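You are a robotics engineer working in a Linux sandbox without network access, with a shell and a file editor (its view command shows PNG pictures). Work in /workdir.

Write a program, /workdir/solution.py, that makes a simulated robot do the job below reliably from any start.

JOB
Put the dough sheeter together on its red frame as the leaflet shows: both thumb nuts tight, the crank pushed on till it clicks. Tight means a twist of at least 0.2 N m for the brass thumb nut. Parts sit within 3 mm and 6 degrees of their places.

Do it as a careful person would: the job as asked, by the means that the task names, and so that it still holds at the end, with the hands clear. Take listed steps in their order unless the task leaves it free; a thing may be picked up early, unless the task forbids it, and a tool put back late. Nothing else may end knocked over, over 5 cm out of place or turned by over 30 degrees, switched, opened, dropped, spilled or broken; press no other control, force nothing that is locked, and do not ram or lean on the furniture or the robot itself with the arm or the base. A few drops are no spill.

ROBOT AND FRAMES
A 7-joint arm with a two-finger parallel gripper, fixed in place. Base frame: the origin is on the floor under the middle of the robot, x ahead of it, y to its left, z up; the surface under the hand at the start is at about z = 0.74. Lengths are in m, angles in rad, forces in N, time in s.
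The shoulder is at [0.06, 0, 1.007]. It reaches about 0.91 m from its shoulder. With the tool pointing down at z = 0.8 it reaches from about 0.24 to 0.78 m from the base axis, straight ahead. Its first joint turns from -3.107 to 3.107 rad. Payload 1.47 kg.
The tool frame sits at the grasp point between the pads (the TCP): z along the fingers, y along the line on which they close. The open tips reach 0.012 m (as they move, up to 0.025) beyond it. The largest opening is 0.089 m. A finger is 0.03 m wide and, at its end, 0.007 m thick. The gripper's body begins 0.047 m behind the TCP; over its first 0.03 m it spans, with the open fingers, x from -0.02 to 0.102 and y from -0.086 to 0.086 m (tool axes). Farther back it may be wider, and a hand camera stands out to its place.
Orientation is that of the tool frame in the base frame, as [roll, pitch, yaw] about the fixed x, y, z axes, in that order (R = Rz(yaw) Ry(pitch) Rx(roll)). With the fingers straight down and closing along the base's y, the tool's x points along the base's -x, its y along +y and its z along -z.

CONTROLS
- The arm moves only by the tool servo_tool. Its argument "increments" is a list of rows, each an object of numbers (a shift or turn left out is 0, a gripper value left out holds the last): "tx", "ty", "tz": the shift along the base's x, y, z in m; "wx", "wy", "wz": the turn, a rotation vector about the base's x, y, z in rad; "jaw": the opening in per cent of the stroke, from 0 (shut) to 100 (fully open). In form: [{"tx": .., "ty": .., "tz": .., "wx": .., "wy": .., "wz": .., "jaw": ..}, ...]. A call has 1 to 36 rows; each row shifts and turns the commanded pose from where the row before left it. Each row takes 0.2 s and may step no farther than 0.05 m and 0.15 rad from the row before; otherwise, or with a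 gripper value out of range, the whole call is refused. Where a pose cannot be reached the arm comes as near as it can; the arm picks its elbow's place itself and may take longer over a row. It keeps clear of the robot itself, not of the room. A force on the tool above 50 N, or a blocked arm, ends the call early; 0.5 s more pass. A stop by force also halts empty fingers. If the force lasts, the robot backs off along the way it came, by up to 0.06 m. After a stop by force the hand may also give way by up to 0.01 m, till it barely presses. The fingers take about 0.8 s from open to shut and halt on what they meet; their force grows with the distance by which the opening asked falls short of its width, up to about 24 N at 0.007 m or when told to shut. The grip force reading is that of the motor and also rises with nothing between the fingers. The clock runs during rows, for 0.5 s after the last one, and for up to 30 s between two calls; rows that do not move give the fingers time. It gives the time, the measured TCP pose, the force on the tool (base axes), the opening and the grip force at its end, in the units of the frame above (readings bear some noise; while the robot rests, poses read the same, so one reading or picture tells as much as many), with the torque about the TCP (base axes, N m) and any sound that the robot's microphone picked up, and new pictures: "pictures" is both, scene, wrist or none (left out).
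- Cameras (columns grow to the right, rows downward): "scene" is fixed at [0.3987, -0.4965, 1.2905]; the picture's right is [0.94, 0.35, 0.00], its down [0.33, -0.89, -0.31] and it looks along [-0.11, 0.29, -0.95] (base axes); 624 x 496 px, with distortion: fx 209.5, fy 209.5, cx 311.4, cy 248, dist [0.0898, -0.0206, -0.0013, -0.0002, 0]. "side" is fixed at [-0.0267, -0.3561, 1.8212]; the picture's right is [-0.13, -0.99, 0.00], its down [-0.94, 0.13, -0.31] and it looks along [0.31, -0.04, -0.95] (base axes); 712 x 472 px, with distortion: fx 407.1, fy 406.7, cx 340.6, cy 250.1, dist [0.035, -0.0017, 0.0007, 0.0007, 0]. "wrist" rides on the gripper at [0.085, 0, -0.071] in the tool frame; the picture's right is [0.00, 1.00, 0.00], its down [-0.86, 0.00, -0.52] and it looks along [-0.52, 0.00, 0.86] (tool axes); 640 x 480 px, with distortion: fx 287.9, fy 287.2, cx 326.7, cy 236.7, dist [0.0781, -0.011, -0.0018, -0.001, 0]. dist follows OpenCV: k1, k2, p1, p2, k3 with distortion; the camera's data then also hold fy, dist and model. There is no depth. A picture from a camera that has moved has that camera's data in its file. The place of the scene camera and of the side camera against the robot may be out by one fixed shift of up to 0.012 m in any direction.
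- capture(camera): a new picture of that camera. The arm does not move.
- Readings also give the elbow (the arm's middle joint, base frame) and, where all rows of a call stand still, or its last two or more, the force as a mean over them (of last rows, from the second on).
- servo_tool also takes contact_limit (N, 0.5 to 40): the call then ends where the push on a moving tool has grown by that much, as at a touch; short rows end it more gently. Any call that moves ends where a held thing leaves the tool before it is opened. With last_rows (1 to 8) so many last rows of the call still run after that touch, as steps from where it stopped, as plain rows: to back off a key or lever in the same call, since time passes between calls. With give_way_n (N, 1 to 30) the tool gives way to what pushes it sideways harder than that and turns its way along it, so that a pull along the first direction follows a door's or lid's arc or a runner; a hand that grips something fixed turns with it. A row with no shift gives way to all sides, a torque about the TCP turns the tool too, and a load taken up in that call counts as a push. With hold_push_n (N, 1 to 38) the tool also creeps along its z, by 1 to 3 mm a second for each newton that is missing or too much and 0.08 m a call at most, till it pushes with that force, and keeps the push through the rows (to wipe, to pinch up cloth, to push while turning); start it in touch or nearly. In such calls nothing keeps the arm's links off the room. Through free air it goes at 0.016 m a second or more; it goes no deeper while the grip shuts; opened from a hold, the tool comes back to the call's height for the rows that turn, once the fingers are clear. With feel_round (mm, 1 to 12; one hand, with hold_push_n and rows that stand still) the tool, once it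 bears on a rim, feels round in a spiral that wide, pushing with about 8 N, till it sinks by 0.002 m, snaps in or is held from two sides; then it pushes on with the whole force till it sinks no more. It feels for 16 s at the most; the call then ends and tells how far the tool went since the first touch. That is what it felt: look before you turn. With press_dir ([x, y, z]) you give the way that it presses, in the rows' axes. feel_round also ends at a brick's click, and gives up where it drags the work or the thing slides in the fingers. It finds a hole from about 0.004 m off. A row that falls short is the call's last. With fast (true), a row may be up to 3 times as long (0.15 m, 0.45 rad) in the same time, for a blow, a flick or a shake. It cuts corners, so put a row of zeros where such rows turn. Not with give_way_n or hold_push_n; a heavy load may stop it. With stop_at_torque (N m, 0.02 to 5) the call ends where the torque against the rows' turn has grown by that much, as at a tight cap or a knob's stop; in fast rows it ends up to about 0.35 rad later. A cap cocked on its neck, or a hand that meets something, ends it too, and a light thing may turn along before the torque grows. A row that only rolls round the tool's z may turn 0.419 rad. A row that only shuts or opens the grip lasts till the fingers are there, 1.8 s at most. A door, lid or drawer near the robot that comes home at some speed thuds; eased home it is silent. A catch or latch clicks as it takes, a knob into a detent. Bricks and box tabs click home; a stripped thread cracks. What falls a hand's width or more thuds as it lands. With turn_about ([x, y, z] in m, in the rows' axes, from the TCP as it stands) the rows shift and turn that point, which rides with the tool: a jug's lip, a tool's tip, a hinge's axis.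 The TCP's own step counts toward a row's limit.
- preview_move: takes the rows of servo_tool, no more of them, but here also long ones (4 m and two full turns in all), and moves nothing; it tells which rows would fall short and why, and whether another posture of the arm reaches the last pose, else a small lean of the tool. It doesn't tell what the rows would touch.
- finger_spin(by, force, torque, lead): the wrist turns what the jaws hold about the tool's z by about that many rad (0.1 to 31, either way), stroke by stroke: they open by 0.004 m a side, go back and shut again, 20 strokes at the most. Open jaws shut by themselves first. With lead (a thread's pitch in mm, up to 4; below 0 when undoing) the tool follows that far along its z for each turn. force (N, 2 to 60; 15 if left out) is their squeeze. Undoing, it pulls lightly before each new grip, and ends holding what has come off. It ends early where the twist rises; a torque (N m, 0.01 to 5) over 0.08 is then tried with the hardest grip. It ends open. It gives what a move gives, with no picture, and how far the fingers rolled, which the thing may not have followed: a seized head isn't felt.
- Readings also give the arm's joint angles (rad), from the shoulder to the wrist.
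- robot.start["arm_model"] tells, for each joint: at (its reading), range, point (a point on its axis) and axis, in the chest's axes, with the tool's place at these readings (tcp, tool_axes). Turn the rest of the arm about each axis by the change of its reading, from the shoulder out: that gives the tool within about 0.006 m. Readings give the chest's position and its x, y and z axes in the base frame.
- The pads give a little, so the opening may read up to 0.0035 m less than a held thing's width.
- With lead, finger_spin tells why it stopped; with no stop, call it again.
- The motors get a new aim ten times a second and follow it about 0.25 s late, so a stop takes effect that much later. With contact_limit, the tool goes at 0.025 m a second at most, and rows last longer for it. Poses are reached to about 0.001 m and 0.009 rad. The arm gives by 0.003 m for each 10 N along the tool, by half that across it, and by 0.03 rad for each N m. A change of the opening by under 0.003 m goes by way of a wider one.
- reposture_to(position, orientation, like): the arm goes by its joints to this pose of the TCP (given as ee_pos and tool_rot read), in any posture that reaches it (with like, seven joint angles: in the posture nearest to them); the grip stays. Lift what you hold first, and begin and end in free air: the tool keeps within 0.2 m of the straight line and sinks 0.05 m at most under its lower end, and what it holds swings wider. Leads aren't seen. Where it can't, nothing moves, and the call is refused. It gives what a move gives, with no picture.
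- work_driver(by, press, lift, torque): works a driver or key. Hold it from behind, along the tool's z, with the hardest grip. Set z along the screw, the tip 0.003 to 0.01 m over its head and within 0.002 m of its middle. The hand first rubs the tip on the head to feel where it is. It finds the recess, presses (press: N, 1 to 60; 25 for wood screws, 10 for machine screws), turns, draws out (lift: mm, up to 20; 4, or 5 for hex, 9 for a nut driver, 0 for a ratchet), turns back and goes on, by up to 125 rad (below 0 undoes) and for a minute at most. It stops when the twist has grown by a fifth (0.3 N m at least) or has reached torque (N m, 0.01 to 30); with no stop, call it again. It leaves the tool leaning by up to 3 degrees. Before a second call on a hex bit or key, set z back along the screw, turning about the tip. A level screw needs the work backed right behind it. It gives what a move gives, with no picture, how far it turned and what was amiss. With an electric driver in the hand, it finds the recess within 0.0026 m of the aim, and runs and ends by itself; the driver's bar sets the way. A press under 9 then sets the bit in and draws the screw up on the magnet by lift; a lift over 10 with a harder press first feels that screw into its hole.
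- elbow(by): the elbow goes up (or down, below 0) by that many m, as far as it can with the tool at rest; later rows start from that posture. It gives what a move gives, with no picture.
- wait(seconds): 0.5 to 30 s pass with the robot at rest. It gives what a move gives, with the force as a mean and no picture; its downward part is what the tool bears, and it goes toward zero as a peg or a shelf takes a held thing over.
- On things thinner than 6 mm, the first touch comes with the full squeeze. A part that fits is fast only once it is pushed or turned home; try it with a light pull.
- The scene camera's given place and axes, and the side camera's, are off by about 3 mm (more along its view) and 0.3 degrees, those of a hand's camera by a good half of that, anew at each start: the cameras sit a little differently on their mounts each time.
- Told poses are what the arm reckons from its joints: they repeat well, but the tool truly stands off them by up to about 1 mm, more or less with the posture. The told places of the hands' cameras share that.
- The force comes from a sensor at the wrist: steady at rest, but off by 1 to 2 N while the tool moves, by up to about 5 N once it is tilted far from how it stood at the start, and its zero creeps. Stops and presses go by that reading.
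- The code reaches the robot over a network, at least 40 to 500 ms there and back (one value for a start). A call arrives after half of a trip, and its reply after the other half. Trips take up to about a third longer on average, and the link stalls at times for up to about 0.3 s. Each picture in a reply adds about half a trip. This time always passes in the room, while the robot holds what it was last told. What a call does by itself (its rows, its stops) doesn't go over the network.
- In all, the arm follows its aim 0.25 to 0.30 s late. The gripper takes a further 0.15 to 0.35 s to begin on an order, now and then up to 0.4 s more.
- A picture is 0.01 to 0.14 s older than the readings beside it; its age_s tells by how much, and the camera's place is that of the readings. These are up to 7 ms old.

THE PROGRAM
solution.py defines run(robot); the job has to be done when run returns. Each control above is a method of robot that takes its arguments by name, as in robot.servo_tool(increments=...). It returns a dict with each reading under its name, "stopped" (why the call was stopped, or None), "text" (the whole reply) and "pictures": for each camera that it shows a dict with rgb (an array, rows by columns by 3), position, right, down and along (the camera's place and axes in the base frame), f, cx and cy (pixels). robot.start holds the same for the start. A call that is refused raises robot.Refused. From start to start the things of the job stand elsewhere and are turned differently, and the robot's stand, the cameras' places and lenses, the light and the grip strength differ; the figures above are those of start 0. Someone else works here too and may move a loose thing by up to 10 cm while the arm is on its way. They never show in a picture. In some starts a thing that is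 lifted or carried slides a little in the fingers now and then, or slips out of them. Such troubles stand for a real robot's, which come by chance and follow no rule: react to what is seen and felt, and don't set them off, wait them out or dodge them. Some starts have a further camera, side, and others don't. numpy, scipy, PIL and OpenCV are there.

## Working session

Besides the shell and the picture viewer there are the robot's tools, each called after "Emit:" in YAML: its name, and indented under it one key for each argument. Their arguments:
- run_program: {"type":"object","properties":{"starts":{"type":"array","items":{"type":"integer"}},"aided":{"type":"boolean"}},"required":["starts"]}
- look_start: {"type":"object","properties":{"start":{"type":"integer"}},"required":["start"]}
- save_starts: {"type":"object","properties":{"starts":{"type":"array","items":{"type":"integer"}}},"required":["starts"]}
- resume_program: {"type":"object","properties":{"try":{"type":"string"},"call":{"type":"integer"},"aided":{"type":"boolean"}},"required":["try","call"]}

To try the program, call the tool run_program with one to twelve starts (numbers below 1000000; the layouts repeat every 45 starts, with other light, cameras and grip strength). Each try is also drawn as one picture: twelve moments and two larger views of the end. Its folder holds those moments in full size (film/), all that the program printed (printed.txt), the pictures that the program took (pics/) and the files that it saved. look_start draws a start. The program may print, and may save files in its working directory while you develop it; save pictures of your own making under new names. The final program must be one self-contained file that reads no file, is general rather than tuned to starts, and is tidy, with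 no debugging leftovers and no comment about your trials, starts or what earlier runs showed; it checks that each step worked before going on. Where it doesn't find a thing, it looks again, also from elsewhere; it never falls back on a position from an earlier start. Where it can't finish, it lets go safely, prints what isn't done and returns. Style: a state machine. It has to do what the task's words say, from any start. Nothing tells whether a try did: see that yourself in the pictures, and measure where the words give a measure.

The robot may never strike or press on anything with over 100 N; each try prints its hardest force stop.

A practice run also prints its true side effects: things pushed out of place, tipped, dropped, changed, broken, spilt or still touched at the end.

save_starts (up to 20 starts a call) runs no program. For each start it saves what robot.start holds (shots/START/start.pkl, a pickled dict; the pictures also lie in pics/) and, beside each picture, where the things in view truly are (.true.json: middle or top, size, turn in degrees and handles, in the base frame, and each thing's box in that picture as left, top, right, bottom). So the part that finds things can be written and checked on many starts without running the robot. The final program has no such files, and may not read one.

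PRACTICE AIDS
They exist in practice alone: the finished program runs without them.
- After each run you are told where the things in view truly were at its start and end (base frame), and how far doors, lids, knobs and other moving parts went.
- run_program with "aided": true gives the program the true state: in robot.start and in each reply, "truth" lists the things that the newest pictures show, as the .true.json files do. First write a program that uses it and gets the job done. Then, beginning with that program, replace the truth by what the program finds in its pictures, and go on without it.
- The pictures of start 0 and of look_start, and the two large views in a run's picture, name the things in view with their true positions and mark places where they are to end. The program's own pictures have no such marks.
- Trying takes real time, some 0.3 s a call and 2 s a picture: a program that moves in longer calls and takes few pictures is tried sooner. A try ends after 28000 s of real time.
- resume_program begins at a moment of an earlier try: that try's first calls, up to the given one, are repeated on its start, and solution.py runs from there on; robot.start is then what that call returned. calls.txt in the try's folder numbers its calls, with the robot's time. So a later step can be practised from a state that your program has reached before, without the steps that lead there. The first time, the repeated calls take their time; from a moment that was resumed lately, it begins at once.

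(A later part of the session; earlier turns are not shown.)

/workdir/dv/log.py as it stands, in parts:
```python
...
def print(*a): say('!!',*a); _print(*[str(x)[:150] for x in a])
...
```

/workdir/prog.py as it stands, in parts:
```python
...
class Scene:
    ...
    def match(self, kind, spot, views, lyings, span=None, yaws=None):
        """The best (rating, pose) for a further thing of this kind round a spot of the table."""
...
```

```bash
cd /workdir && cat src/e_scene.py src/b_shape.py src/c_models.py
```

```text
# ---------------------------------------------------------------- the things on the table

STRAIGHT, ACROSS, HALF_TURN = np.eye(4), rot_z(np.pi / 2), rot_z(np.pi)
UPSIDE_DOWN, ON_SIDE, ON_END = rot_x(np.pi), rot_x(np.pi / 2), rot_y(np.pi / 2)
NOTCH_OVER = shift(z=0.02) @ UPSIDE_DOWN


class Kind:
    """What a sort of thing looks like, and how it lies: as laid out (usual), or after a fall (tumbled)."""

    def __init__(self, name, solids, tint, spacing=2.0, period=np.pi, turns=(STRAIGHT,), tumbles=(), raised=0.0):
        self.name, self.shape, self.tint, self.period = name, Shape(solids, spacing), tint, period
        self.usual = [shift(z=raised) @ self.lying(turn) for turn in turns]
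        self.tumbled = [self.lying(turn) for turn in (*turns, *tumbles)]

    def lying(self, turn):
        """The pose, so turned, that lies on the table with its middle over the origin."""
        corners = apply(turn, self.shape.corners)
        low, high = corners.min(axis=0), corners.max(axis=0)
        return shift(*(-(low + high)[:2] / 2), TABLE_Z - low[2]) @ turn

    def span_of_yaws(self, lying):
        """How far the thing, lying so, can be turned before it looks the same again."""
        return max(0.0, self.period - 0.01) if abs(lying[2, 2]) > 0.99 else 2 * np.pi


FRAME = Kind("frame", frame_solids(), "red")
LEAFLET = Kind("leaflet", leaflet_solids(), "any", 5, 2 * np.pi)
REST = Kind("roller rest", rest_solids(), "brown")
TIN = Kind("tin", [rod(2, (0, 0), [(0, 90), (110, 90)], 48)], "green", 5, 0.0)
TRAY = Kind("crumb tray", tray_solids(), "yellow", tumbles=(UPSIDE_DOWN, ON_SIDE, ON_END))
WHITE = Kind("white block", block_solids(20, False), "any", 1, turns=(STRAIGHT, UPSIDE_DOWN), tumbles=(ON_SIDE, ON_END))
BLUE = Kind("blue block", block_solids(31.5, True), "blue", 1, tumbles=(ON_SIDE, ON_END))
DRIVE = Kind("long drive roller", roller_solids(True), "any", period=2 * np.pi, raised=0.0077)
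IDLER = Kind("short roller", roller_solids(False), "any", raised=0.0077)
FEED = Kind("feed table", table_solids(), "any", tumbles=(UPSIDE_DOWN, ON_SIDE, ON_END))
BRIDGE = Kind("top bridge", bridge_solids(), "red", tumbles=(UPSIDE_DOWN, rot_x(2.4)))
NUT = Kind("thumb nut", nut_solids(), "yellow", 1, 0.0, tumbles=(UPSIDE_DOWN, ON_SIDE))
CRANK = Kind("crank", crank_solids(), "any", 1.5, 2 * np.pi, tumbles=(ON_SIDE, inv(ON_SIDE), ON_END))
DRIVE_END = Shape([rod(0, (0, 0), [(90, 5), (99.6, 5)], 24), roller_solids(True)[-1]], 1)


class Thing:
    """A thing's pose in the base frame and, once it is fitted, its seat on the frame."""

    def __init__(self, kind, place):
        self.kind, self.shape, self.pose = kind, kind.shape, place
        self.seat = None

    @property
    def middle(self):
        return apply(self.pose, self.shape.middle)


class Scene:
    """What is known to stand where, and the search for it in pictures."""

    def __init__(self, views):
        self.things, self.log = [], []
        self.chroma = np.median(np.vstack([v.chroma[(blur(v.steepness, 3) < 4) & v.clear][::20] for v in views]), axis=0)
        self.top, self.bare = np.zeros((2, *MAP_SIZE[::-1]), np.uint8)
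        self.map_table(views)

    def merged(self, views, images, z):
        """The mean of the views' images on the table's map."""
        seen = sum(view.from_above(view.clear, z) for view in views)
        return sum(view.from_above(image, z) for view, image in zip(views, images)) / np.maximum(seen, 1)

    def map_table(self, views):
        """Adds the wide stretches of bare surface to the known table top."""
        bare = self.merged(views, [view.tint("bare", self.chroma) for view in views], TABLE_Z) > 0.6
        bare = cv2.morphologyEx(bare.astype(np.uint8), cv2.MORPH_OPEN, disc(5))
        _, labels, stats, _ = cv2.connectedComponentsWithStats(bare, connectivity=4)
        wide = np.isin(labels, 1 + np.flatnonzero(stats[1:, 4] * MAP_CELL ** 2 > 0.04))
        self.bare[wide] = 1
        if wide.any():
            cv2.fillConvexPoly(self.top, cv2.convexHull(cv2.findNonZero(self.top | wide)), 1)

    def mark_taken(self, spot):
        cv2.circle(self.bare, ((spot[:2] - MAP_CORNER) / MAP_CELL).astype(int).tolist(), 15, 0, -1)

    def blockers(self, thing=None, middle=None):
        """The other things near enough to hide some of this one."""
        middle = thing.middle if middle is None else middle
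        return [(t.shape, t.pose) for t in self.things
                if t is not thing and np.linalg.norm(t.middle - middle) < t.shape.radius + 0.18]

    def seeds(self, kind, views, level, most):
        """Spots where the kind's colour gathers and no known thing accounts for it."""
        images = []
        for view in views:
            image = view.tint(kind.tint, self.chroma)
            for thing in self.things:
                mask = view.silhouette(thing.shape, thing.pose, 4)
                if thing.kind.tint not in ("any", kind.tint):
                    mask &= cv2.dilate(view.tint(thing.kind.tint, self.chroma), disc(2)) + view.dark > 0.2
                    mask |= view.silhouette(thing.shape, thing.pose, 4) & ~view.silhouette(thing.shape, thing.pose)
                image[mask] = 0
            images.append(image)
        width = np.sort(kind.shape.high - kind.shape.low)[1:].mean() / 3.5
        cue = self.merged(views, images, level)
        top = cv2.dilate(self.top, disc(1 if kind.tint == "any" else 10))
        cue = (blur(cue * top, width / MAP_CELL) - 0.8 * blur(cue, 2.5 * width / MAP_CELL)) * top
        rows, columns = np.nonzero((cue == cv2.dilate(cue, disc(3))) & (cue > 0.08))
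        order = np.argsort(-cue[rows, columns])[:most]
        return MAP_CORNER + np.c_[columns[order], rows[order]] * MAP_CELL

    def rating(self, kind, T, views, blockers):
        """How well the pictures bear out such a thing at T: about 0 by chance, up to 0.9."""
        total, shown = 0.0, 0.3
        for view in views:
            edges, share, _ = view.support(kind.shape, T, blockers)
            pixels = view.pixels(apply(T, kind.shape.inner))
            pixels = pixels[view.at(view.clear, pixels)]
            colour = view.at(view.tint(kind.tint, self.chroma), pixels).mean() - 0.5 if len(pixels) else 0.0
            total, shown = total + share * (edges + 0.4 * colour), shown + share
        return total / shown

    def match(self, kind, spot, views, lyings, span=None, yaws=None):
        """The best (rating, pose) for a further thing of this kind round a spot of the table."""
        shape, middle = kind.shape, np.r_[spot[:2], TABLE_Z + 0.02]
        views = [view for view in views if view.covers(middle, shape.radius)]
        views = sorted(views, key=lambda view: np.linalg.norm(view.pixels(middle) - view.centre))[:3]
        step = float(np.clip(shape.radius / 25, 0.0015, 0.006))
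        given = yaws is not None
        if not given:
            yaws = np.linspace(0, 2 * np.pi, 2 * round(np.pi * shape.radius / step / 1.7), endpoint=False)
        tints = [view.tint(kind.tint, self.chroma) for view in views]
        blockers = self.blockers(middle=middle)
        results = [(-np.inf, -1.0, np.eye(4))]
        for lying in lyings:
            grid = grid_of(span or 0.005 + 0.4 * shape.radius, step)
            for other, place in blockers:
                centres = grid + apply(shift(*spot[:2]) @ lying, shape.middle)
                grid = grid[other.depth(apply(inv(place), centres)) < 0]
            if not views or len(grid) == 0:
                continue
            starts = [shift(*spot[:2]) @ rot_z(yaw) @ lying for yaw in yaws if yaw <= kind.span_of_yaws(lying) or given]
            for _, T in scan(shape, starts, views, grid, step, tints)[:3]:
                reach = max(2.0, step * views[0].focal[0] / np.linalg.norm(views[0].eye - middle))
                T = fit(shape, T, views, level_freedom(T), blockers, (reach, reach, 2, 1.5, 1.5))
                supports = [view.support(shape, T, blockers) for view in views]
                results.append((sum(s.rating * s.amount for s in supports), self.rating(kind, T, views, blockers), T))
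        top = max(rating for _, rating, _ in results)
        return max((item for item in results if item[1] > top - 0.15), key=first)[1:]

    def search(self, kind, count, views, least):
        """Adds up to count further things of this kind, and gives them."""
        lyings = kind.usual
        level = apply(lyings[0], kind.shape.inner)[:, 2].mean()
        found, tried, spare, reach = [], {}, 3, 0.4
        while len(found) < count:
            for spot in self.seeds(kind, views, level, count + spare):
                if all(np.linalg.norm(spot - other) > 0.006 for other in tried):
                    tried[tuple(spot)] = self.match(kind, spot, views, lyings, 0.005 + reach * kind.shape.radius)
            good = {spot: rating for spot, (rating, T) in tried.items() if rating > least and self.has_room(kind, T)}
            if spare < 10 and max(good.values(), default=0) < 0.4:
                spare, reach, tried = 10, 0.8, {spot: tried[spot] for spot in good}
            elif good:
                self.log.append((kind, sorted(good.values())[::-1]))
                found.append(self.add(kind, tried.pop(max(good, key=good.get))[1]))
            else:
                break
        return found

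    def has_room(self, kind, T):
        """Whether such a thing at T would stand clear of the known ones."""
        return not any(gap(kind.shape, T, thing.shape, thing.pose) < -0.005 or thing.kind is kind
                       and np.linalg.norm(apply(T, kind.shape.middle) - thing.middle) < 0.015 for thing in self.things)

    def levels(self, spot):
        """The heights over the table of the surfaces at a spot on which something could lie."""
        heights = np.arange(0.0005, 0.17, 0.001)
        points = np.c_[np.tile(spot[:2], (len(heights), 1)), TABLE_Z + heights]
        solid = np.any([t.shape.depth(apply(inv(t.pose), points)) > -0.0005 for t in self.things], axis=0)
        return [heights[n] - 0.0005 for n in range(len(heights) - 15)
                if (n == 0 or solid[n - 1]) and not solid[n:n + 15].any()]

    def search_fallen(self, kind, views, near):
        """The best (rating, pose) for a thing that lies anyhow, on the table or on other things."""
        def tries(spots):
            for spot in spots:
                lyings = [shift(z=level) @ lying for level in self.levels(spot) for lying in kind.tumbled]
                T = self.match(kind, spot, views, lyings)[1]
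                blockers = self.blockers(middle=apply(T, kind.shape.middle))
                loose = fit(kind.shape, T, views, spread(0.005, 0.2), blockers, (5, 4, 3, 3, 2, 2, 1.5, 1.5))
                for place, doubt in ((T, 0.0), (loose, 0.04)):
                    if self.has_room(kind, place) and lowest(kind.shape, place) > TABLE_Z - 0.003:
                        yield self.rating(kind, place, views, blockers) - doubt, place

        level = TABLE_Z + min(kind.shape.high - kind.shape.low) / 2
        spots = np.vstack([self.seeds(kind, views, level + lift, 5) for lift in (0.0, 0.012)])
        spots = [spot for n, spot in enumerate(spots) if all(np.linalg.norm(spot - other) > 0.008 for other in spots[:n])]
        best = max(tries(spots), key=first, default=(0.0, None))
        if best[0] < 0.35 and near is not None:
            spots = near[:2] + grid_of(0.09, 0.008 + 0.55 * kind.shape.radius)[:, :2]
            best = max([best, *tries(spots)], key=first)
        return best

    def add(self, kind, place):
        """Lists a thing; the table round it then counts as free of unknown things."""
        self.things.append(Thing(kind, place))
        cells = cv2.convexHull(((apply(place, kind.shape.corners)[:, :2] - MAP_CORNER) / MAP_CELL).astype(np.int32))
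        cv2.fillConvexPoly(self.bare, cells, 1)
        cv2.polylines(self.bare, [cells], True, 1, round((0.04 + min(kind.shape.high[2], 0.06)) / MAP_CELL))
        self.bare &= self.top
        return self.things[-1]

    def loose(self, kind):
        return [thing for thing in self.things if thing.kind is kind and thing.seat is None]

    def find_parts(self, views):
        """Adds what is still unknown of the things laid out; tells whether all parts are known."""
        counts = {TIN: 1, BRIDGE: 1, TRAY: 1, BLUE: 2, NUT: 2, DRIVE: 1, IDLER: 1, REST: 1, FEED: 2, CRANK: 1, WHITE: 4}
        for kind, count in counts.items():
            if kind is DRIVE:
                self.find_rollers([roller for roller in (DRIVE, IDLER) if not self.loose(roller)], views)
            elif kind is not IDLER:
                self.search(kind, count - len(self.loose(kind)), views, least=0.15 if kind in (TIN, REST) else 0.3)
        return all(len(self.loose(kind)) >= count for kind, count in counts.items() if kind not in (TIN, REST))

    def find_leaflet(self, views, beyond):
        """The leaflet stands somewhere beyond this point, seen from the robot."""
        results = []
        for bearing in heading(beyond) + np.radians([-30, -15, 0, 15, 30]):
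            spot = beyond[:2] + 0.25 * np.array([np.cos(bearing), np.sin(bearing)])
            results.append(self.match(LEAFLET, spot, views, LEAFLET.usual, 0.12,
                                      bearing + np.radians(np.arange(-7, 8, 1.75))))
        rating, T = max(results, key=first)
        self.log.append((LEAFLET, [rating]))
        if rating > 0.3:
            self.add(LEAFLET, T)

    def long_end(self, roller, views):
        """The better (rating, pose) for the drive roller's long end at one end of this roller."""
        options = []
        for T in (roller.pose, roller.pose @ HALF_TURN):
            marks = np.array([view.support(DRIVE_END, T, [(IDLER.shape, T)] + self.blockers(roller)) for view in views])
            options.append((marks[:, 0] @ marks[:, 1] / (marks[:, 1].sum() + 0.3), T))
        return max(options, key=first)

    def find_rollers(self, wanted, views):
        """Finds rollers by their bodies, then tells the long one by its end."""
        rollers = self.search(IDLER, len(wanted), views, least=0.2)
        if DRIVE in wanted and rollers:
            rating, T, roller = max(((*self.long_end(roller, views), roller) for roller in rollers), key=first)
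            self.log.append((DRIVE, [rating]))
            if rating > 0 or len(rollers) == len(wanted):
                self.things.remove(roller)
                self.add(DRIVE, T)


# ---------------------------------------------------------------- solid models

def box(xs, ys, zs):
    return np.array(list(itertools.product(xs, ys, zs)), float)


def prism(outline, axis, ends):
    return np.array([np.insert(np.array(p, float), axis, e) for p in outline for e in ends])


def rod(axis, middle, profile, sides=28):
    """A turned solid; profile lists (place along the axis, radius)."""
    angles = np.arange(sides) * 2 * np.pi / sides
    ring = np.c_[np.cos(angles), np.sin(angles)]
    return np.vstack([np.insert(middle + r * ring, axis, at, axis=1) for at, r in profile])


def mirrored(solids, *signs):
    return list(solids) + [s * np.array(signs) for s in solids]


class Shape:
    """A union of convex solids (corners in mm), with points along its edges."""

    def __init__(self, solids, spacing=2.0):
        self.solids = [np.asarray(s, float) * MM for s in solids]
        self.corners = np.vstack(self.solids)
        planes, edges, offset = [], [], 0
        for solid in self.solids:
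            hull = ConvexHull(solid)
            planes.append(np.unique(hull.equations.round(6), axis=0))
            for face, others in enumerate(hull.neighbors):
                for k, other in enumerate(others):
                    a, b = hull.equations[face, :3], hull.equations[other, :3]
                    if other > face and a @ b < 0.99999:
                        i, j = np.delete(hull.simplices[face], k)
                        count = max(1, round(np.linalg.norm(solid[i] - solid[j]) / MM / spacing))
                        edges += [np.r_[offset + i, offset + j, (n + 0.5) / count, a, b, 0.5 / count]
                                  for n in range(count)]
            offset += len(solid)
        self.planes = np.vstack(planes)
        self.firsts = np.cumsum([0] + [len(p) for p in planes[:-1]])
        edges = np.array(edges)
        start, end = self.corners[edges[:, 0].astype(int)], self.corners[edges[:, 1].astype(int)]
        points = start + (end - start) * edges[:, 2:3]
        tangents = (end - start) / np.linalg.norm(end - start, axis=1, keepdims=True)
        a, b = edges[:, 3:6], edges[:, 6:9]
        angles = (np.arange(24) + 0.5) * np.pi / 12
        filled = np.mean([self.depth(points + 2e-4 * (np.cos(t) * a + np.sin(t) * np.cross(tangents, a))) > -1e-6
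                          for t in angles], axis=0)
        smooth = np.sum(a * b, axis=1) > 0.8
        keep = np.where(smooth, filled < 0.55, (np.abs(filled - 0.5) > 0.09) & (filled < 0.9))
        keep = np.random.default_rng(0).permutation(np.flatnonzero(keep))
        self.lengths = (2 * np.linalg.norm(end - start, axis=1) * edges[:, 9])[keep]
        self.points, self.tangents, self.smooth = points[keep], tangents[keep], smooth[keep]
        self.side_a, self.side_b = a[keep], b[keep]
        self.low, self.high = self.corners.min(0), self.corners.max(0)
        self.middle = (self.low + self.high) / 2
        self.radius = np.linalg.norm(self.corners - self.middle, axis=1).max()

    def depth(self, points):
        """How deep each point lies in the shape; below 0 outside."""
        heights = self.planes[:, :3] @ points.T + self.planes[:, 3:]
        return -np.maximum.reduceat(heights, self.firsts).min(axis=0)

    def hides(self, points, eye, margin=-1e-4):
        """Which points the shape, grown by margin, hides from the eye."""
        heights = self.planes[:, :3] @ points.T + self.planes[:, 3:] - margin
        rates = self.planes[:, :3] @ (eye - points).T
        rates[np.abs(rates) < 1e-12] = 1e-12
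        cuts = -heights / rates
        enter = np.maximum.reduceat(np.where(rates < 0, cuts, 0.0), self.firsts)
        leave = np.minimum.reduceat(np.where(rates > 0, cuts, 1.0), self.firsts)
        return (np.maximum(enter, 0) < np.minimum(leave, 1)).any(axis=0)

    def edges_seen(self, eye, most=900):
        """The indices of edge points that show from the eye."""
        rays = eye - self.points
        a, b = np.sum(rays * self.side_a, axis=1) > 0, np.sum(rays * self.side_b, axis=1) > 0
        index = np.flatnonzero(np.where(self.smooth, a != b, a | b))[:most]
        return index[~self.hides(self.points[index], eye)]

    def inner(self):
        """Points spread through the shape's volume."""
        points = np.random.default_rng(0).uniform(self.low, self.high, (3000, 3))
        return points[self.depth(points) > 0][:60]

    def probes(self):
        """A thinned set of surface points, for clearance tests."""
        points = np.vstack([self.corners, self.points])
        return points[np.unique(np.round(points / 0.004), axis=0, return_index=True)[1]]


def gap(shape_a, pose_a, shape_b, pose_b, limit=0.02):
    """About the least distance between two placed shapes, up to limit."""
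    between = inv(pose_b) @ pose_a
    if np.linalg.norm(apply(between, shape_a.middle) - shape_b.middle) > shape_a.radius + shape_b.radius + limit:
        return limit
    least = limit
    for mover, other, T in ((shape_a, shape_b, between), (shape_b, shape_a, inv(between))):
        points = apply(T, mover.probes)
        near = np.all((points > other.low - limit) & (points < other.high + limit), axis=1)
        if near.any():
            least = min(least, -other.depth(points[near]).max())
    return least


def lowest(shape, T):
    return apply(T, shape.corners)[:, 2].min()


def frame_solids():
    post = prism([(12.6, 43.8), (33.9, 43.8), (33.9, 116), (15.1, 116), (12.6, 111)], 0, (74.1, 85.9))
    fence = (11.8, 18.4)
    quarter = [post, box((65.8, 68.5), (19.3, 81), fence), box((52.3, 65.8), (19.3, 21.9), fence),
               box((52.3, 65.8), (78.3, 81), fence)]
    half = mirrored(quarter, 1, -1, 1) + [
        box((74.1, 85.9), (-33.9, 33.9), (11.8, 43.8)), box((56.7, 59.4), (-13.7, 13.7), fence),
        rod(2, (80, -23), [(116, 3), (138.7, 3), (139.6, 2.2)], 16)]
    return mirrored(half, -1, -1, 1) + [box((-109.6, 109.6), (-87.7, 87.7), (0, 11.8))]


def block_solids(height, notch_below):
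    """An H-shaped block that rides on the posts, with a half-round notch on top."""
    angles = np.linspace(0, np.pi / 2, 5)
    ys, deep = 5.5 * np.sin(angles), 5.5 * np.cos(angles)
    top, foot = height - 0.1 - deep, 0.1 + deep * notch_below
    zs = (0.1, height - 0.1)
    half = [prism([(ys[i], foot[i]), (ys[i + 1], foot[i + 1]), (ys[i + 1], top[i + 1]), (ys[i], top[i])],
                  0, (-10.55, 10.55)) for i in range(4)]
    half += [box((-10.55, 10.55), (5.5, 12), zs)] + mirrored([box((6.67, 10.55), (12, 16.9), zs)], -1, 1, 1)
    return mirrored(half, 1, -1, 1)


def tray_solids():
    walls = [box((-55.3, 55.3), (14.9, 17.3), (0, 17.9)), box((52.9, 55.3), (-14.9, 14.9), (0, 17.9))]
    return mirrored(walls, -1, -1, 1) + [box((-52.9, 52.9), (-14.9, 14.9), (0, 2))]


def roller_solids(drive):
    solids = [rod(0, (0, 0), [(-a, r), (b, r)], 24) for a, b, r in
              ((59.5, 59.5, 15), (67.4, 67.4, 8), (93.6, 99.6 if drive else 93.6, 5))]
    return solids + [rod(0, (0, 0), [(99.6, 3.7), (115.4, 3.7)], 24)] * drive


def rest_solids():
    chocks = [box((43.5, 53.4), ys, (7.7, 16)) for ys in ((16, 22), (50, 56))]
    return [box((-59.8, 59.8), (-65.6, 65.6), (0, 7.7))] + mirrored(mirrored(chocks, -1, 1, 1), 1, -1, 1)


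def table_solids():
    return mirrored([box((62.2, 64.8), (-26.8, 26.8), (0, 82.3))], -1, 1, 1) + [
        box((-62.2, 62.2), (-26.5, 26.5), (50.6, 65.4))]


def bridge_solids():
    hole = rod(2, (80, -23), [(7.8, 3.6), (8.05, 3.6)], 12)
    return [box((-93.8, 93.8), (-31.9, 31.9), (0, 7.8)), box((-34.3, 34.3), (-8.5, 8.5), (7.8, 29.8))] + mirrored(
        [hole], -1, -1, 1)


def nut_solids():
    return [rod(2, (0, 0), [(6, 12.85), (16, 12.85), (16.9, 12)], 32), rod(2, (0, 0), [(0, 9), (6, 9)], 20),
            rod(2, (0, 0), [(16.9, 3.85), (17.15, 3.85)], 16)]


def crank_solids():
    """The hub's socket opens downward at the origin."""
    return [rod(2, (0, 0), [(0, 10.8), (16.3, 10.8)]), rod(2, (40, 0), [(0, 10), (16.3, 10)]),
            box((-9.6, 50.3), (-9.3, 9.3), (16.3, 25.4)), rod(2, (40, 0), [(25.4, 6.3), (30, 9), (58, 9), (62, 6.1)])]


def leaflet_solids():
    """The sheet leans back from its lower edge, which lies along y."""
    return [prism([(0, 2), (148.5, 259.2), (149.5, 258.7), (1, 1.5)], 1, (-210, 210))]


def fingertip(opening):
    """How far the tips reach beyond the tool's origin at this opening."""
    return float(np.interp(opening, [0.02, 0.035, 0.045, 0.062, 0.075, 0.089],
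                           [0.025, 0.0242, 0.023, 0.0199, 0.0166, 0.0122]))


@functools.cache
def fingers_shape(opening_mm):
    pad, tip = opening_mm / 2, fingertip(opening_mm * MM) / MM
    outline = [(-11, tip), (11, tip), (15, tip - 4), (15, tip - 43), (-15, tip - 43), (-15, tip - 4)]
    elbow = min(pad + 44, 86)
    finger = [prism(outline, 1, (pad, pad + 6.8)), box((-9, 9), (pad + 6.8, pad + 13), (tip - 43, tip - 19)),
              prism([(pad, tip - 42), (pad + 16, tip - 41), (elbow, tip - 66), (elbow, -80), (35, -95),
                     (10, -70)], 0, (-17, 17))]
    return Shape(mirrored(finger, 1, -1, 1), spacing=4)


def fingers_at(opening):
    """The fingers at this opening, in tool axes."""
    return fingers_shape(round(opening / MM))


HAND_BODY = Shape([box((-20, 30), (-36, 36), (-46, -77)),
                   np.vstack([box((-20, 20), (-40, 40), (-70,)), box((-40, 40), (-52, 52), (-110, -150))]),
                   box((66, 102), (-25, 25), (-97, -55)), box((-56, -34), (-26, 26), (-128, -72)),
                   prism([(30, -130), (40, -130), (80, -88), (70, -84)], 1, (-6, 6)),
                   rod(2, (0, 0), [(-290, 55), (-150, 50)], 8)], spacing=6)
```

```bash
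cd /workdir && ls; ls -d tries/* 2>/dev/null | tail -30; cat lg.py; cat dv/log.py; cat tmp/data.py; cat tmp/t52.py
```

```text
__pycache__
build.py
dev.py
dv
ed.py
geo.py
lg.py
log.txt
m.py
pics
prog.py
res.py
runs
shots
solution.py
src
src_bak_024
start0
tmp
# lg.py RUN [from-pattern] [n lines] : compact log
import sys,glob,re
f=sorted(glob.glob(f'/workdir/runs/{sys.argv[1]}*/log.txt'))
mode=sys.argv[2] if len(sys.argv)>2 else ''
for p in f:
    L=open(p).read().split('\n'); print('#####',p.split('/')[-2])
    L=[re.sub(r'\s+',' ',l).replace('[ ','[').replace('; the commanded pose is now the measured one','').replace('contact_limit','cl').replace("'",'') for l in L]
    if mode in('','s'):
        out=[];cur=''
        for l in L:
            if l.startswith('== choose') : out.append(cur); cur=''
            elif l.startswith('== approach'): cur+=' '+l[12:].split(' cpu')[0]+':'
            elif l.startswith(' plan') and 'plan' not in cur: cur+=' plan'+re.sub(r'grasp |pick |place |open \d+ |tilt ',lambda m:{'g':'g','p':'p','o':'','t':'/'}[m.group(0)[0]],l[5:]).replace(' /','/')
            elif l.startswith(' look'): cur+=' L'+l.split()[1]
            elif l.startswith(' held'): cur+=' H'+l.split()[1]
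            elif l.startswith((' lower',' felt',' spun',' leant')): cur+=' '+l.split()[0]+str([round(float(x),1) for x in re.findall(r'-?\d+\.?\d*',l)][:3]).replace(' ','')
            elif l.startswith(' check'): X=[float(x) for x in re.findall(r'-?\d+\.?\d*',l)]; cur+=f' C{X[0]}/{X[1]},{sum(x*x for x in X[2:5])**.5:.1f}mm,{sum(x*x for x in X[5:8])**.5:.0f}'
            elif l.startswith(('!!','cam',' sides','== find','== recover','== set_down','== finish','== give')) or 'Error' in l or 'File' in l: cur+=" "+re.sub(r" cpu\d+ MB\d+","",l)[:110]
            elif 'heard' in l: cur+=' '+l.split()[0]+re.search(r'heard: [^|]*',l).group(0)
            if 'passed its limit' in l: cur+=' '+l.split()[0]+'FORCESTOP'
        print('\n'.join(out+[cur]))
    else:
        a,b=map(int,mode.split('-')); on=False
        for l in L:
            m=re.match(r' #(\d+) ',l)
            if m: on=a<=int(m.group(1))<=b
            if on: print(re.sub(r'q357 \S+ \S+ \S+ el \S+','',l)[:420] if len(sys.argv)<4 else l[:420])
import pickle,time,traceback
np.set_printoptions(precision=2,suppress=True,linewidth=200)
LOG=open('log.txt','w')
def say(*a):
    _print(*[round(x,2) if isinstance(x,float) else (np.array(x) if isinstance(x,tuple) and x and isinstance(x[0],float) else x) for x in a],file=LOG,flush=True)
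DUMP=[]; CALLS=[0]; SHOTS=[]
class Spy:
    def __init__(s,r): s.r=r; s.start=r.start; s.Refused=r.Refused
    def __getattr__(s,n):
        def call(**k):
            r=getattr(s.r,n)(**k); CALLS[0]+=1
            rows=k.get('increments',[]); o={a:b for a,b in k.items() if a not in('increments','pictures','position','orientation','like')}
            if 'ee_pos' in r:
                extra=[l for l in r['text'].split('\n') if l.split(':')[0] not in ('t','ee_pos','tool_rot','wrist_force','mean force','ft_torque','gripper_width','finger_force','joint angles','elbow','chest position','chest axes',"joints allow a turn about the tool's z of")]
                say(f"   #{CALLS[0]} t{r['t']} {n[:5]}{len(rows)}",o or '',np.array(r['ee_pos'])*1000,'F',np.array(r['wrist_force']),'M',np.array(r['ft_torque']),f"w{r['gripper_width']*1000:.1f}",'q357',np.array(r['joint angles'])[2::2],'el',round(r['elbow'][2],2),'PIC' if r['pictures'] else '',' | '.join(extra).replace('the force on the tool changed by as much as was asked; the commanded pose now lies on the row\'s line, as far along as the tool got','TOUCH')[:400])
            return r
        return call
Job.note=lambda self,*a: say('  ',*a)
_view=Arm.view
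def view(self):
    v=_view(self); v.call=CALLS[0]; SHOTS.append(v)
    DUMP.append(dict(call=v.call,pic=self.reply['pictures']['wrist'],tool=self.tool,opening=self.opening)); return v
Arm.view=view
def draw(job,v,name):
    im=np.clip(v.image,0,255).astype(np.uint8)
    for t in job.scene.things:
        if t.kind in (LEAFLET,TIN) or v.covers(t.middle,t.shape.radius) or t is job.part:
            for p in v.outline(t.shape,t.pose,job.scene.blockers(t),500)[1]: im[int(p[1]+.5),int(p[0]+.5)]=(0,255,255) if t is job.part else (0,255,0)
    cv2.putText(im,name,(5,20),0,0.6,(255,255,0),2); cv2.imwrite(f'v_{name}.jpg',im[...,::-1],[1,92])
STOP=globals().get('STOP')
KINDS={k.name:k for k in (FRAME,LEAFLET,REST,TIN,TRAY,WHITE,BLUE,DRIVE,IDLER,FEED,BRIDGE,NUT,CRANK)}
def plain(x):
    if hasattr(x,'_fields'): return (type(x).__name__,[plain(y) for y in x])
    return x
def named(x):
    if isinstance(x,tuple): return globals()[x[0]](*[named(y) for y in x[1]])
    return x
def freeze(job,state):
    th=job.scene.things
    return dict(state=state and state.__name__,things=[(t.kind.name,t.pose,t.seat) for t in th],part=th.index(job.part) if job.part in th else None,chroma=job.scene.chroma,top=np.packbits(job.scene.top),bare=np.packbits(job.scene.bare),
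        steps=[s.seats for s in job.steps],plan=plain(job.plan),place=plain(job.place),held=job.held,err=job.arm.camera_error,chain=job.arm.chain.__dict__)
def thaw(job,d):
    sc=job.scene=Scene.__new__(Scene); sc.log=[]; sc.things=[]; sc.chroma=d['chroma']; sc.top=np.unpackbits(d['top']).reshape(MAP_SIZE[::-1])
    sc.bare=np.unpackbits(d.get('bare',d['top'])).reshape(MAP_SIZE[::-1]); job.frame_seen=True
    for n,p,s in d['things']: sc.add(KINDS[n],p).seat=s
    job.arm.chain.__dict__.update(d['chain'])
    job.frame=sc.things[0]; job.planner=Planner(job.arm.chain,sc); job.part=sc.things[d['part']] if d['part'] is not None else None
    job.steps=job.steps[-len(d['steps']):]
    for s,seats in zip(job.steps,d['steps']): s.seats=seats
    job.plan,job.place,job.held,job.arm.camera_error=named(d['plan']),named(d['place']),d['held'],d['err']
    return getattr(job,globals().get('STATE') or d['state'])
_print=print
def print(*a): say('!!',*a); _print(*[str(x)[:150] for x in a])
def run(robot):
    if 'FROZEN' in globals() and 'arm_model' not in robot.start: robot.start['arm_model']=FROZEN['model']
    job=Job(Spy(robot)); state=thaw(job,FROZEN) if 'FROZEN' in globals() else job.survey; CALLS[0]=globals().get('CALL0',0); t0=time.process_time()
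    try:
        while state:
            name=state.__name__
            say(f'== {name} {job.step.kind.name if job.steps else ""} cpu{time.process_time()-t0:.0f} MB{__import__("resource").getrusage(0).ru_maxrss//1024}')
            state=job.advance(state) if hasattr(job,'advance') else state()
            if name=='survey':
                say('cam',twist_of(job.arm.camera_error)*1000,' '.join(f"{k.name.replace(' ','')[:5]}{r[0]*100:.0f}" for k,r in job.scene.log))
            if name in('choose','approach') and job.plan:
                p=job.plan; say(f'   plan {p.cost:.1f} grasp {p.grasp.cost:.1f} pick {p.pick.cost:.1f} tilt {np.degrees(tilt_of(p.pick.tool)):.0f} open {p.pick.opening*1000:.0f} place {p.place.cost:.1f} tilt {np.degrees(tilt_of(p.place.tool)):.0f}')
            if name in ('choose','align') and job.plan: pickle.dump(freeze(job,state),open(f'st_{CALLS[0]}.pkl','wb'))
            if SHOTS and job.scene:
                for v in (SHOTS if name in('survey','find','review') else SHOTS[-1:]): draw(job,v,f'{v.call:03d}_{name}')
                SHOTS.clear()
                DUMP[-1].update(state=name,err=job.arm.camera_error,things=[(t.kind.name,t.pose,t.seat,t is job.part) for t in job.scene.things],held=job.held,grasp=job.plan and tuple(job.plan.grasp))
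            if STOP and STOP(job,state) or job.setbacks>globals().get('SB',7): break
    except Exception:
        say(traceback.format_exc()); print(traceback.format_exc()[-100:])
        if SHOTS and job.scene: draw(job,SHOTS[-1],f'{SHOTS[-1].call:03d}_error')
    pickle.dump(DUMP,open('dump.pkl','wb'))
    print('left:',[(s.kind.name,len(s.seats)) for s in job.steps][:2])
import sys; sys.path.insert(0,'/workdir')
from prog import *
import pickle,json,glob
STARTS=[0,1,2,3,6,7,8,9,10,11,12,13]
def toolof(r):
    T=pose(r['ee_pos']); T[:3,:3]=Rotation.from_euler('xyz',r['tool_rot']).as_matrix(); return T
def viewof(r,err=np.eye(4)): return View(r['pictures']['wrist'],err,toolof(r),r['gripper_width'])
def survey(s):
    st,log=pickle.load(open(sorted(glob.glob(f'/workdir/runs/*_start{s}/survey.pkl'))[-1],'rb'))
    return st,[viewof(r) for r in log]
def truth(s):
    best={}
    L=max((json.load(open(f))['things'] for f in glob.glob(f'/workdir/shots/{s}/pics/*.true.json')),key=len)
    out=[]
    for t in L:
        n=t['name']; c=t['centre']; T=pose((c[0],c[1],0.74),(0,0,np.radians(t['yaw'])))
        k={'sheeter frame':'frame','crumb tray':'tray','long drive roller':'drive','short roller':'idler','white bearing block':'white','blue gap block':'blue','feed table':'table','top bridge':'bridge','brass thumb nut':'nut','crank':'crank'}[n]
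        if k=='white' and t['tilt']>90: T=T@shift(0,0,0.02)@rot_x(np.pi)
        if k=='crank': T=T@shift(-0.02)
        if k=='drive': T=T@rot_z(-np.pi/2)@shift(-0.011,0,0.0227)
        if k=='idler': T=T@rot_z(-np.pi/2)@shift(0,0,0.0227)
        out.append((k,T))
    return out
SH=dict(frame=Shape(frame_solids()),tray=Shape(tray_solids()),drive=Shape(roller_solids(True)),idler=Shape(roller_solids(False)),white=Shape(block_solids(20,False),1),blue=Shape(block_solids(31.5,True),1),table=Shape(table_solids()),bridge=Shape(bridge_solids()),nut=Shape(nut_solids(),1),crank=Shape(crank_solids(),1.5))
def overlay(v,items,k=1,box=None,gain=1):
    im=np.clip(v.image*gain,0,255).astype(np.uint8); x0,y0=0,0
    if box is not None: x0,y0,x1,y1=box; im=im[y0:y1,x0:x1]
    im=cv2.resize(im,None,fx=k,fy=k,interpolation=cv2.INTER_CUBIC)
    for it in items:
        S,T=it[:2]; px=v.outline(S,T,it[2] if len(it)>2 else ())[1]
        for p in px:
            q=(p-[x0,y0]+0.5)*k-0.5; cv2.circle(im,(int(q[0]*16),int(q[1]*16)),8,(0,255,0),-1,cv2.LINE_AA,4)
    return im
def save(ims,cols,f='/workdir/tmp/a.png'):
    ims=list(ims)
    while len(ims)%cols: ims.append(ims[0]*0)
    cv2.imwrite(f,np.vstack([np.hstack(ims[i:i+cols]) for i in range(0,len(ims),cols)])[...,::-1])
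np.set_printoptions(precision=2,suppress=True,linewidth=200)
KINDS={k.name:k for k in (FRAME,LEAFLET,REST,TIN,TRAY,WHITE,BLUE,DRIVE,IDLER,FEED,BRIDGE,NUT,CRANK)}
def dump(run):
    D=pickle.load(open(glob.glob(f'/workdir/runs/{run}*/dump.pkl')[0],'rb'))
    err=[d['err'] for d in D if 'err' in d]; err=err[0] if err else np.eye(4)
    for d in D: d['view']=View(d['pic'],err,d['tool'],d['opening'])
    return D
def scene_at(D,i):
    sc=Scene([d['view'] for d in D[:11]])
    for n,p,s,_ in D[i]['things']: sc.add(KINDS[n],p).seat=s
    return sc
def chain(run):
    return Kinematics(pickle.load(open('/workdir/shots/2/start.pkl','rb')))
def job_at(run,call):
    import os; cwd=os.getcwd(); os.chdir('/workdir/tmp')
    import solution as S; os.chdir(cwd)
    class R: start=pickle.load(open('/workdir/shots/2/start.pkl','rb')); Refused=KeyError
    job=S.Job(R); S.thaw(job,pickle.load(open(glob.glob(f'/workdir/runs/{run}*/st_{call}.pkl')[0],'rb'))); return S,job
def mapim(S,job,spots=()):
    sc=job.scene; im=np.dstack([sc.top*80+sc.bare*80]*3).astype(np.uint8)
    for t in sc.things:
        for p in apply(t.pose,t.shape.probes): cv2.circle(im,((p[:2]-MAP_CORNER)/MAP_CELL).astype(int).tolist(),1,(255,255,0) if t is job.part else (255,0,0),-1)
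    for p in spots: cv2.circle(im,((p[:2]-MAP_CORNER)/MAP_CELL).astype(int).tolist(),4,(0,255,0),-1)
    cv2.circle(im,((-MAP_CORNER)/MAP_CELL).astype(int).tolist(),6,(0,0,255),-1)
    return im[::-1]
from data import *
D=dump('033_start6'); by={d['call']:d for d in D}
h0=by[180]['held']; h1=by[182]['held']; ims=[]
for c in (180,181,182,189):
    v=by[c]['view']; box=(270,240,390,350)
    ims+= [overlay(v,[],4,box,2.0),overlay(v,[(WHITE.shape,v.tool@h0)],4,box,2.0),overlay(v,[(WHITE.shape,v.tool@h1)],4,box,2.0)]
save([ims[i*3+j] for j in range(3) for i in range(4)],4)
```

```bash
cd /workdir && ls runs | tr '\n' ' '; echo; cat > tmp/t53.py <<'E'
import glob,re,numpy as np
for p in sorted(glob.glob('/workdir/runs/0[23]*/log.txt')):
    st='';call=0
    for l in open(p):
        if l.startswith('=='): st=l.split(' cpu')[0][3:]
        m=re.match(r'\s+#(\d+) ',l)
        if m: call=int(m.group(1))
        if l.strip().startswith('held'):
            X=[float(x) for x in re.findall(r'-?\d+\.?\d*',l)]
            r,tw,al=X[0],np.array(X[1:7]),X[7:]
            if np.hypot(tw[0],tw[2])>1.5 or abs(tw[4])>25 or r<0.25: print(p.split('/')[-2],call,st,r,tw[[0,1,2,4]].round(1),al)
E
python3 tmp/t53.py
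```

```text
002_start1 003_start1 004_start0 005_start0 006_start0 007_start0 007_start1 007_start10 007_start11 007_start12 007_start13 007_start2 007_start3 007_start6 007_start7 007_start8 007_start9 008_start1 008_start2 009_start1 009_start2 010_start2 011_start2 012_start2 013_start0 013_start2 014_start0 014_start2 015_start2 016_start2 017_start2 018_start2 019_start0 019_start1 019_start3 019_start4 020_start0 020_start1 020_start3 020_start4 021_start4 022_start7 023_start1 023_start10 023_start4 023_start6 023_start7 023_start8 024_start7 025_start7 026_start7 027_start7 028_start7 029_start7 030_start0 031_start0 032_start0 033_start10 033_start4 033_start6 033_start7 033_start8 033_start9 
020_start0 60 carry white block 0.46 [  0.6  -0.7   1.2 -83.7] [0.17, 0.2, 0.45, 0.45, 0.46]
020_start0 108 align long drive roller 0.46 [-1.7  0.2 -0.5  6.3] [0.43, 0.37, 0.46, 0.35, 0.43]
020_start0 245 carry feed table 0.51 [-0.  -0.2 -1.5 67. ] [0.44, 0.36, 0.51, 0.49, 0.36]
020_start0 311 carry crank 0.31 [  -2.9   -1.    -0.8 -123. ] [0.16, 0.18, 0.31, 0.29, 0.26]
020_start0 312 align crank 0.35 [  3.3   0.4  -2.7 102.7] [0.34, 0.34, 0.33, 0.33, 0.35]
020_start1 29 carry crumb tray 0.28 [ 4.8 -0.6 -7.8 13.5] [0.2, 0.16, 0.28, 0.15, 0.18, 0.14, 0.0, 0.09, 0.23]
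020_start1 30 set_down crumb tray 0.34 [-5.9 -0.8  8.9 39.3] [0.08, 0.11, 0.34, 0.11, 0.16]
020_start1 53 carry crumb tray 0.2 [ 0.4  0.5  0.4 -0.1] [0.2, 0.13, 0.19, 0.13, 0.17, 0.1, 0.06, 0.03, 0.06]
020_start1 54 align crumb tray 0.22 [-4.000e-01  1.000e-01  9.700e+00  9.253e+02] [0.15, 0.08, 0.14, 0.15, 0.12, 0.06, -0.2, -0.16, 0.22]
020_start3 132 align white block 0.46 [-1.7 -0.1  1.8  1.2] [0.46, 0.45, 0.46, 0.45, 0.46]
020_start3 160 align feed table 0.41 [  0.3  -0.5  -0.6 -33.3] [0.33, 0.29, 0.31, 0.41, 0.33]
020_start3 178 align top bridge 0.37 [ 1.5  0.2 -1.  -5.4] [0.34, 0.34, 0.37, 0.29, 0.32]
020_start4 88 align long drive roller 0.19 [ -3.   -0.1   4.1 -47.8] [0.17, 0.17, 0.19, 0.18, 0.19, 0.14, -0.2, 0.17, 0.15]
020_start4 89 align long drive roller 0.44 [ 2.4  0.7 -4.6 54.4] [0.34, 0.27, 0.44, 0.33, 0.26]
020_start4 153 align white block 0.4 [-1.000e-01 -1.200e+00  4.000e-01  1.152e+02] [0.25, 0.4, 0.4, 0.27, 0.39]
020_start4 179 align feed table 0.54 [-0.9  0.2  1.4  2.3] [0.46, 0.43, 0.54, 0.47, 0.37]
020_start4 180 align feed table 0.58 [-0.1 -0.2  3.3 22.1] [0.39, 0.31, 0.51, 0.58, 0.38]
020_start4 188 align feed table 0.52 [ 0.2  0.1  3.2 20.6] [0.31, 0.21, 0.52, 0.46, 0.26]
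020_start4 196 carry feed table 0.55 [-0.7 -0.1 -1.9 85.6] [0.23, 0.31, 0.54, 0.55, 0.36]
023_start1 28 align crumb tray 0.36 [-1.7  0.4  1.4 46.6] [0.31, 0.2, 0.36, 0.33, 0.35]
023_start1 73 carry long drive roller 0.44 [-0.1 -0.1 -2.5  4.8] [0.36, 0.4, 0.44, 0.41, 0.35]
023_start1 112 carry short roller 0.38 [ 0.1  0.2 -2.5  9.4] [0.35, 0.38, 0.38, 0.14, 0.1]
023_start1 184 carry top bridge 0.5 [ 0.7 -0.2 -2.  -2.4] [0.5, 0.5, 0.48, 0.5]
023_start1 244 align crank 0.4 [ 2.1  0.1  2.6 -8.8] [0.21, 0.28, 0.4, 0.35, 0.35]
023_start10 44 align crumb tray 0.21 [-0.   0.6 -0.   0.6] [0.21, 0.14, 0.2, 0.19, 0.1, 0.11, -0.03, 0.17, 0.05]
023_start10 45 align crumb tray 0.14 [-0.1  0.1 -0.   0.8] [0.14, 0.07, 0.1, 0.07, 0.05, 0.05, 0.01, 0.01, -0.0]
023_start4 41 align white block 0.45 [-1.9  0.4  2.2 50.4] [0.43, 0.43, 0.43, 0.43, 0.45]
023_start4 69 align long drive roller 0.44 [ 0.7 -0.1  3.3  4.6] [0.19, 0.2, 0.44, 0.38, 0.31]
023_start4 107 carry short roller 0.36 [ 0.6  0.6  5.1 31. ] [0.23, 0.35, 0.35, 0.33, 0.36]
023_start4 109 align short roller 0.47 [  0.1   0.   -2.9 -26.3] [0.41, 0.37, 0.37, 0.47, 0.34]
023_start6 59 align white block 0.4 [ 2.2  0.6 -0.2 17.9] [0.4, 0.4, 0.4, 0.4]
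023_start6 73 align long drive roller 0.26 [ -2.1   0.    5.7 -76.5] [0.25, 0.2, 0.26, 0.26, 0.21, 0.18, 0.18, -0.09, 0.21]
023_start6 113 align short roller 0.22 [ -10.    -0.    12.6 -184.1] [0.16, 0.14, 0.19, 0.2, 0.13, 0.12, 0.17, 0.22, 0.18]
023_start6 114 align short roller 0.24 [  8.1   0.4 -12.6 207.5] [0.21, 0.12, 0.19, 0.18, 0.1, 0.09, -0.08, 0.24, 0.13]
023_start6 127 align white block 0.36 [ -6.6   0.3   6.2 225.4] [0.25, 0.21, 0.36, 0.3, 0.32]
023_start6 136 align white block 0.44 [ 6.700e+00 -2.000e-01 -1.500e+00 -2.373e+02] [0.39, 0.36, 0.44, 0.39, 0.33]
023_start7 122 align short roller 0.4 [-1.2 -1.   2.9  9.1] [0.29, 0.39, 0.4, 0.27, 0.26]
033_start10 38 align crumb tray 0.39 [-1.2 -0.2  2.6 18.8] [0.31, 0.32, 0.39, 0.39, 0.26]
033_start10 85 align long drive roller 0.09 [-0.  -1.2 -0.  -0.4] [0.09, 0.03, -0.03, -0.05, -0.07, 0.01, -0.15, -0.15, -0.15]
033_start10 88 carry long drive roller 0.07 [-0.1 -1.2 -0.1 -0.1] [0.07, 0.01, -0.0, 0.05, -0.09, -0.01, -0.17, -0.14, -0.14]
033_start10 91 carry long drive roller 0.09 [ 3.9 -1.  -4.7 52.8] [0.09, 0.03, 0.02, 0.09, -0.08, 0.01, -0.17, -0.11, -0.13]
033_start10 94 carry long drive roller 0.09 [-0.  -1.1 -0.1 -0.3] [0.09, 0.03, -0.0, 0.08, -0.07, 0.01, -0.16, -0.16, -0.16]
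033_start10 97 carry long drive roller 0.09 [ 4.  -1.  -4.8 54.4] [0.08, 0.03, -0.0, 0.09, -0.05, 0.01, -0.15, -0.17, -0.14]
033_start10 100 carry long drive roller 0.1 [ 4.  -1.  -4.8 53.9] [0.08, 0.03, 0.02, 0.1, -0.07, 0.01, -0.17, -0.12, -0.12]
033_start10 103 carry long drive roller 0.07 [-0.1 -1.2 -0.1 -0.2] [0.07, 0.03, 0.01, 0.06, -0.1, 0.01, -0.16, -0.15, -0.16]
033_start10 106 carry long drive roller 0.11 [-0.1 -1.2 -0.1 -0.2] [0.11, 0.04, -0.02, 0.06, -0.05, 0.02, -0.16, -0.14, -0.17]
033_start4 61 carry white block 0.38 [-1.8 -0.5 -0.1 99.8] [0.37, 0.3, 0.3, 0.38, 0.37]
033_start4 62 align white block 0.49 [  -1.     0.7    1.1 -110.2] [0.41, 0.48, 0.49, 0.49, 0.49]
033_start4 93 align long drive roller 0.47 [ 1.4 -0.2 -0.6  0.6] [0.38, 0.31, 0.47, 0.43, 0.37]
033_start4 123 align blue block 0.44 [-2.   0.9  2.2 46.2] [0.41, 0.43, 0.44, 0.44, 0.44]
033_start4 138 align short roller 0.42 [ 0.9  0.1  1.6 -1.5] [0.42, 0.4, 0.33, 0.31]
033_start4 182 carry feed table 0.47 [-0.8  0.7  1.5  9.4] [0.46, 0.37, 0.47, 0.4, 0.43]
033_start4 183 align feed table 0.42 [ 0.  -0.9  2.8 30.3] [0.15, 0.42, 0.42, 0.21]
033_start4 184 align feed table 0.5 [-0.8 -0.   5.2 34.6] [0.06, 0.02, 0.5, 0.5, 0.34]
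033_start4 190 carry feed table 0.35 [ -1.2  -0.3   3.2 -18.4] [0.26, 0.23, 0.35, 0.31, 0.29]
033_start4 299 align crank 0.38 [ -1.2  -1.1   5.3 -43. ] [0.09, -0.02, 0.38, 0.22, 0.26]
033_start6 147 align short roller 0.22 [-4.900e+00  1.000e-01  8.600e+00 -1.162e+02] [0.2, 0.15, 0.22, 0.16, 0.21, 0.13, 0.19, 0.19, -0.1]
033_start6 148 align short roller 0.23 [-0.2  0.3 -0.2 -0. ] [0.23, 0.16, 0.2, 0.21, 0.16, 0.13, -0.08, -0.05, -0.08]
033_start6 182 align white block 0.39 [ -7.2  -0.4   5.3 243.2] [0.28, 0.21, 0.39, 0.34, 0.31]
033_start6 199 set_down white block 0.46 [   7.2    0.8   -1.8 -243.3] [0.41, 0.36, 0.45, 0.42, 0.46]
033_start6 213 align white block 0.4 [-5.900e+00  1.000e-01  4.800e+00  2.386e+02] [0.33, 0.31, 0.34, 0.35, 0.4]
033_start6 222 align white block 0.42 [ -2.6  -0.2  -0.6 176.9] [0.42, 0.38, 0.38, 0.41, 0.42]
033_start6 249 align white block 0.45 [ -0.3   0.2  -2.2 -14.8] [0.45, 0.43, 0.45, 0.45]
033_start6 250 align white block 0.47 [ -3.6   0.2   5.5 170.4] [0.46, 0.39, 0.42, 0.47, 0.39]
033_start6 266 align white block 0.37 [ -7.1  -0.3   5.2 259. ] [0.26, 0.2, 0.37, 0.31, 0.31]
033_start6 274 align white block 0.31 [   7.6   -0.3   -2.5 -259.2] [0.29, 0.21, 0.23, 0.2, 0.31]
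033_start6 275 align white block 0.38 [ -6.7  -0.    4.8 249.2] [0.34, 0.31, 0.38, 0.34, 0.31]
033_start6 402 carry crank 0.48 [ 1.5  1.   1.6 12.6] [0.43, 0.43, 0.48, 0.43, 0.3]
033_start7 94 align long drive roller 0.48 [-1.3 -0.3 -0.9  8.3] [0.45, 0.35, 0.48, 0.4, 0.41]
033_start8 182 align feed table 0.49 [ 0.7 -0.3 -1.6 38.4] [0.42, 0.46, 0.49, 0.44, 0.33]
033_start8 199 set_down feed table 0.52 [-2.8 -0.6 -0.6 19.3] [0.36, 0.28, 0.52, 0.46, 0.44]
033_start8 231 align top bridge 0.42 [-1.5  0.   0.4  6.3] [0.36, 0.42, 0.42, 0.42, 0.41]
033_start9 84 align long drive roller 0.41 [ 1.7  0.1 -0.2  6.1] [0.3, 0.22, 0.41, 0.28, 0.38]
033_start9 129 align short roller 0.4 [ 1.8 -0.1 -0.3  0.6] [0.29, 0.23, 0.4, 0.3, 0.36]
033_start9 191 align feed table 0.47 [ 3.4  0.2 -4.  43. ] [0.47, 0.47, 0.46, 0.45, 0.47]
033_start9 197 carry feed table 0.46 [ -4.1   0.2   3.2 -31.9] [0.3, 0.31, 0.38, 0.35, 0.46]
```

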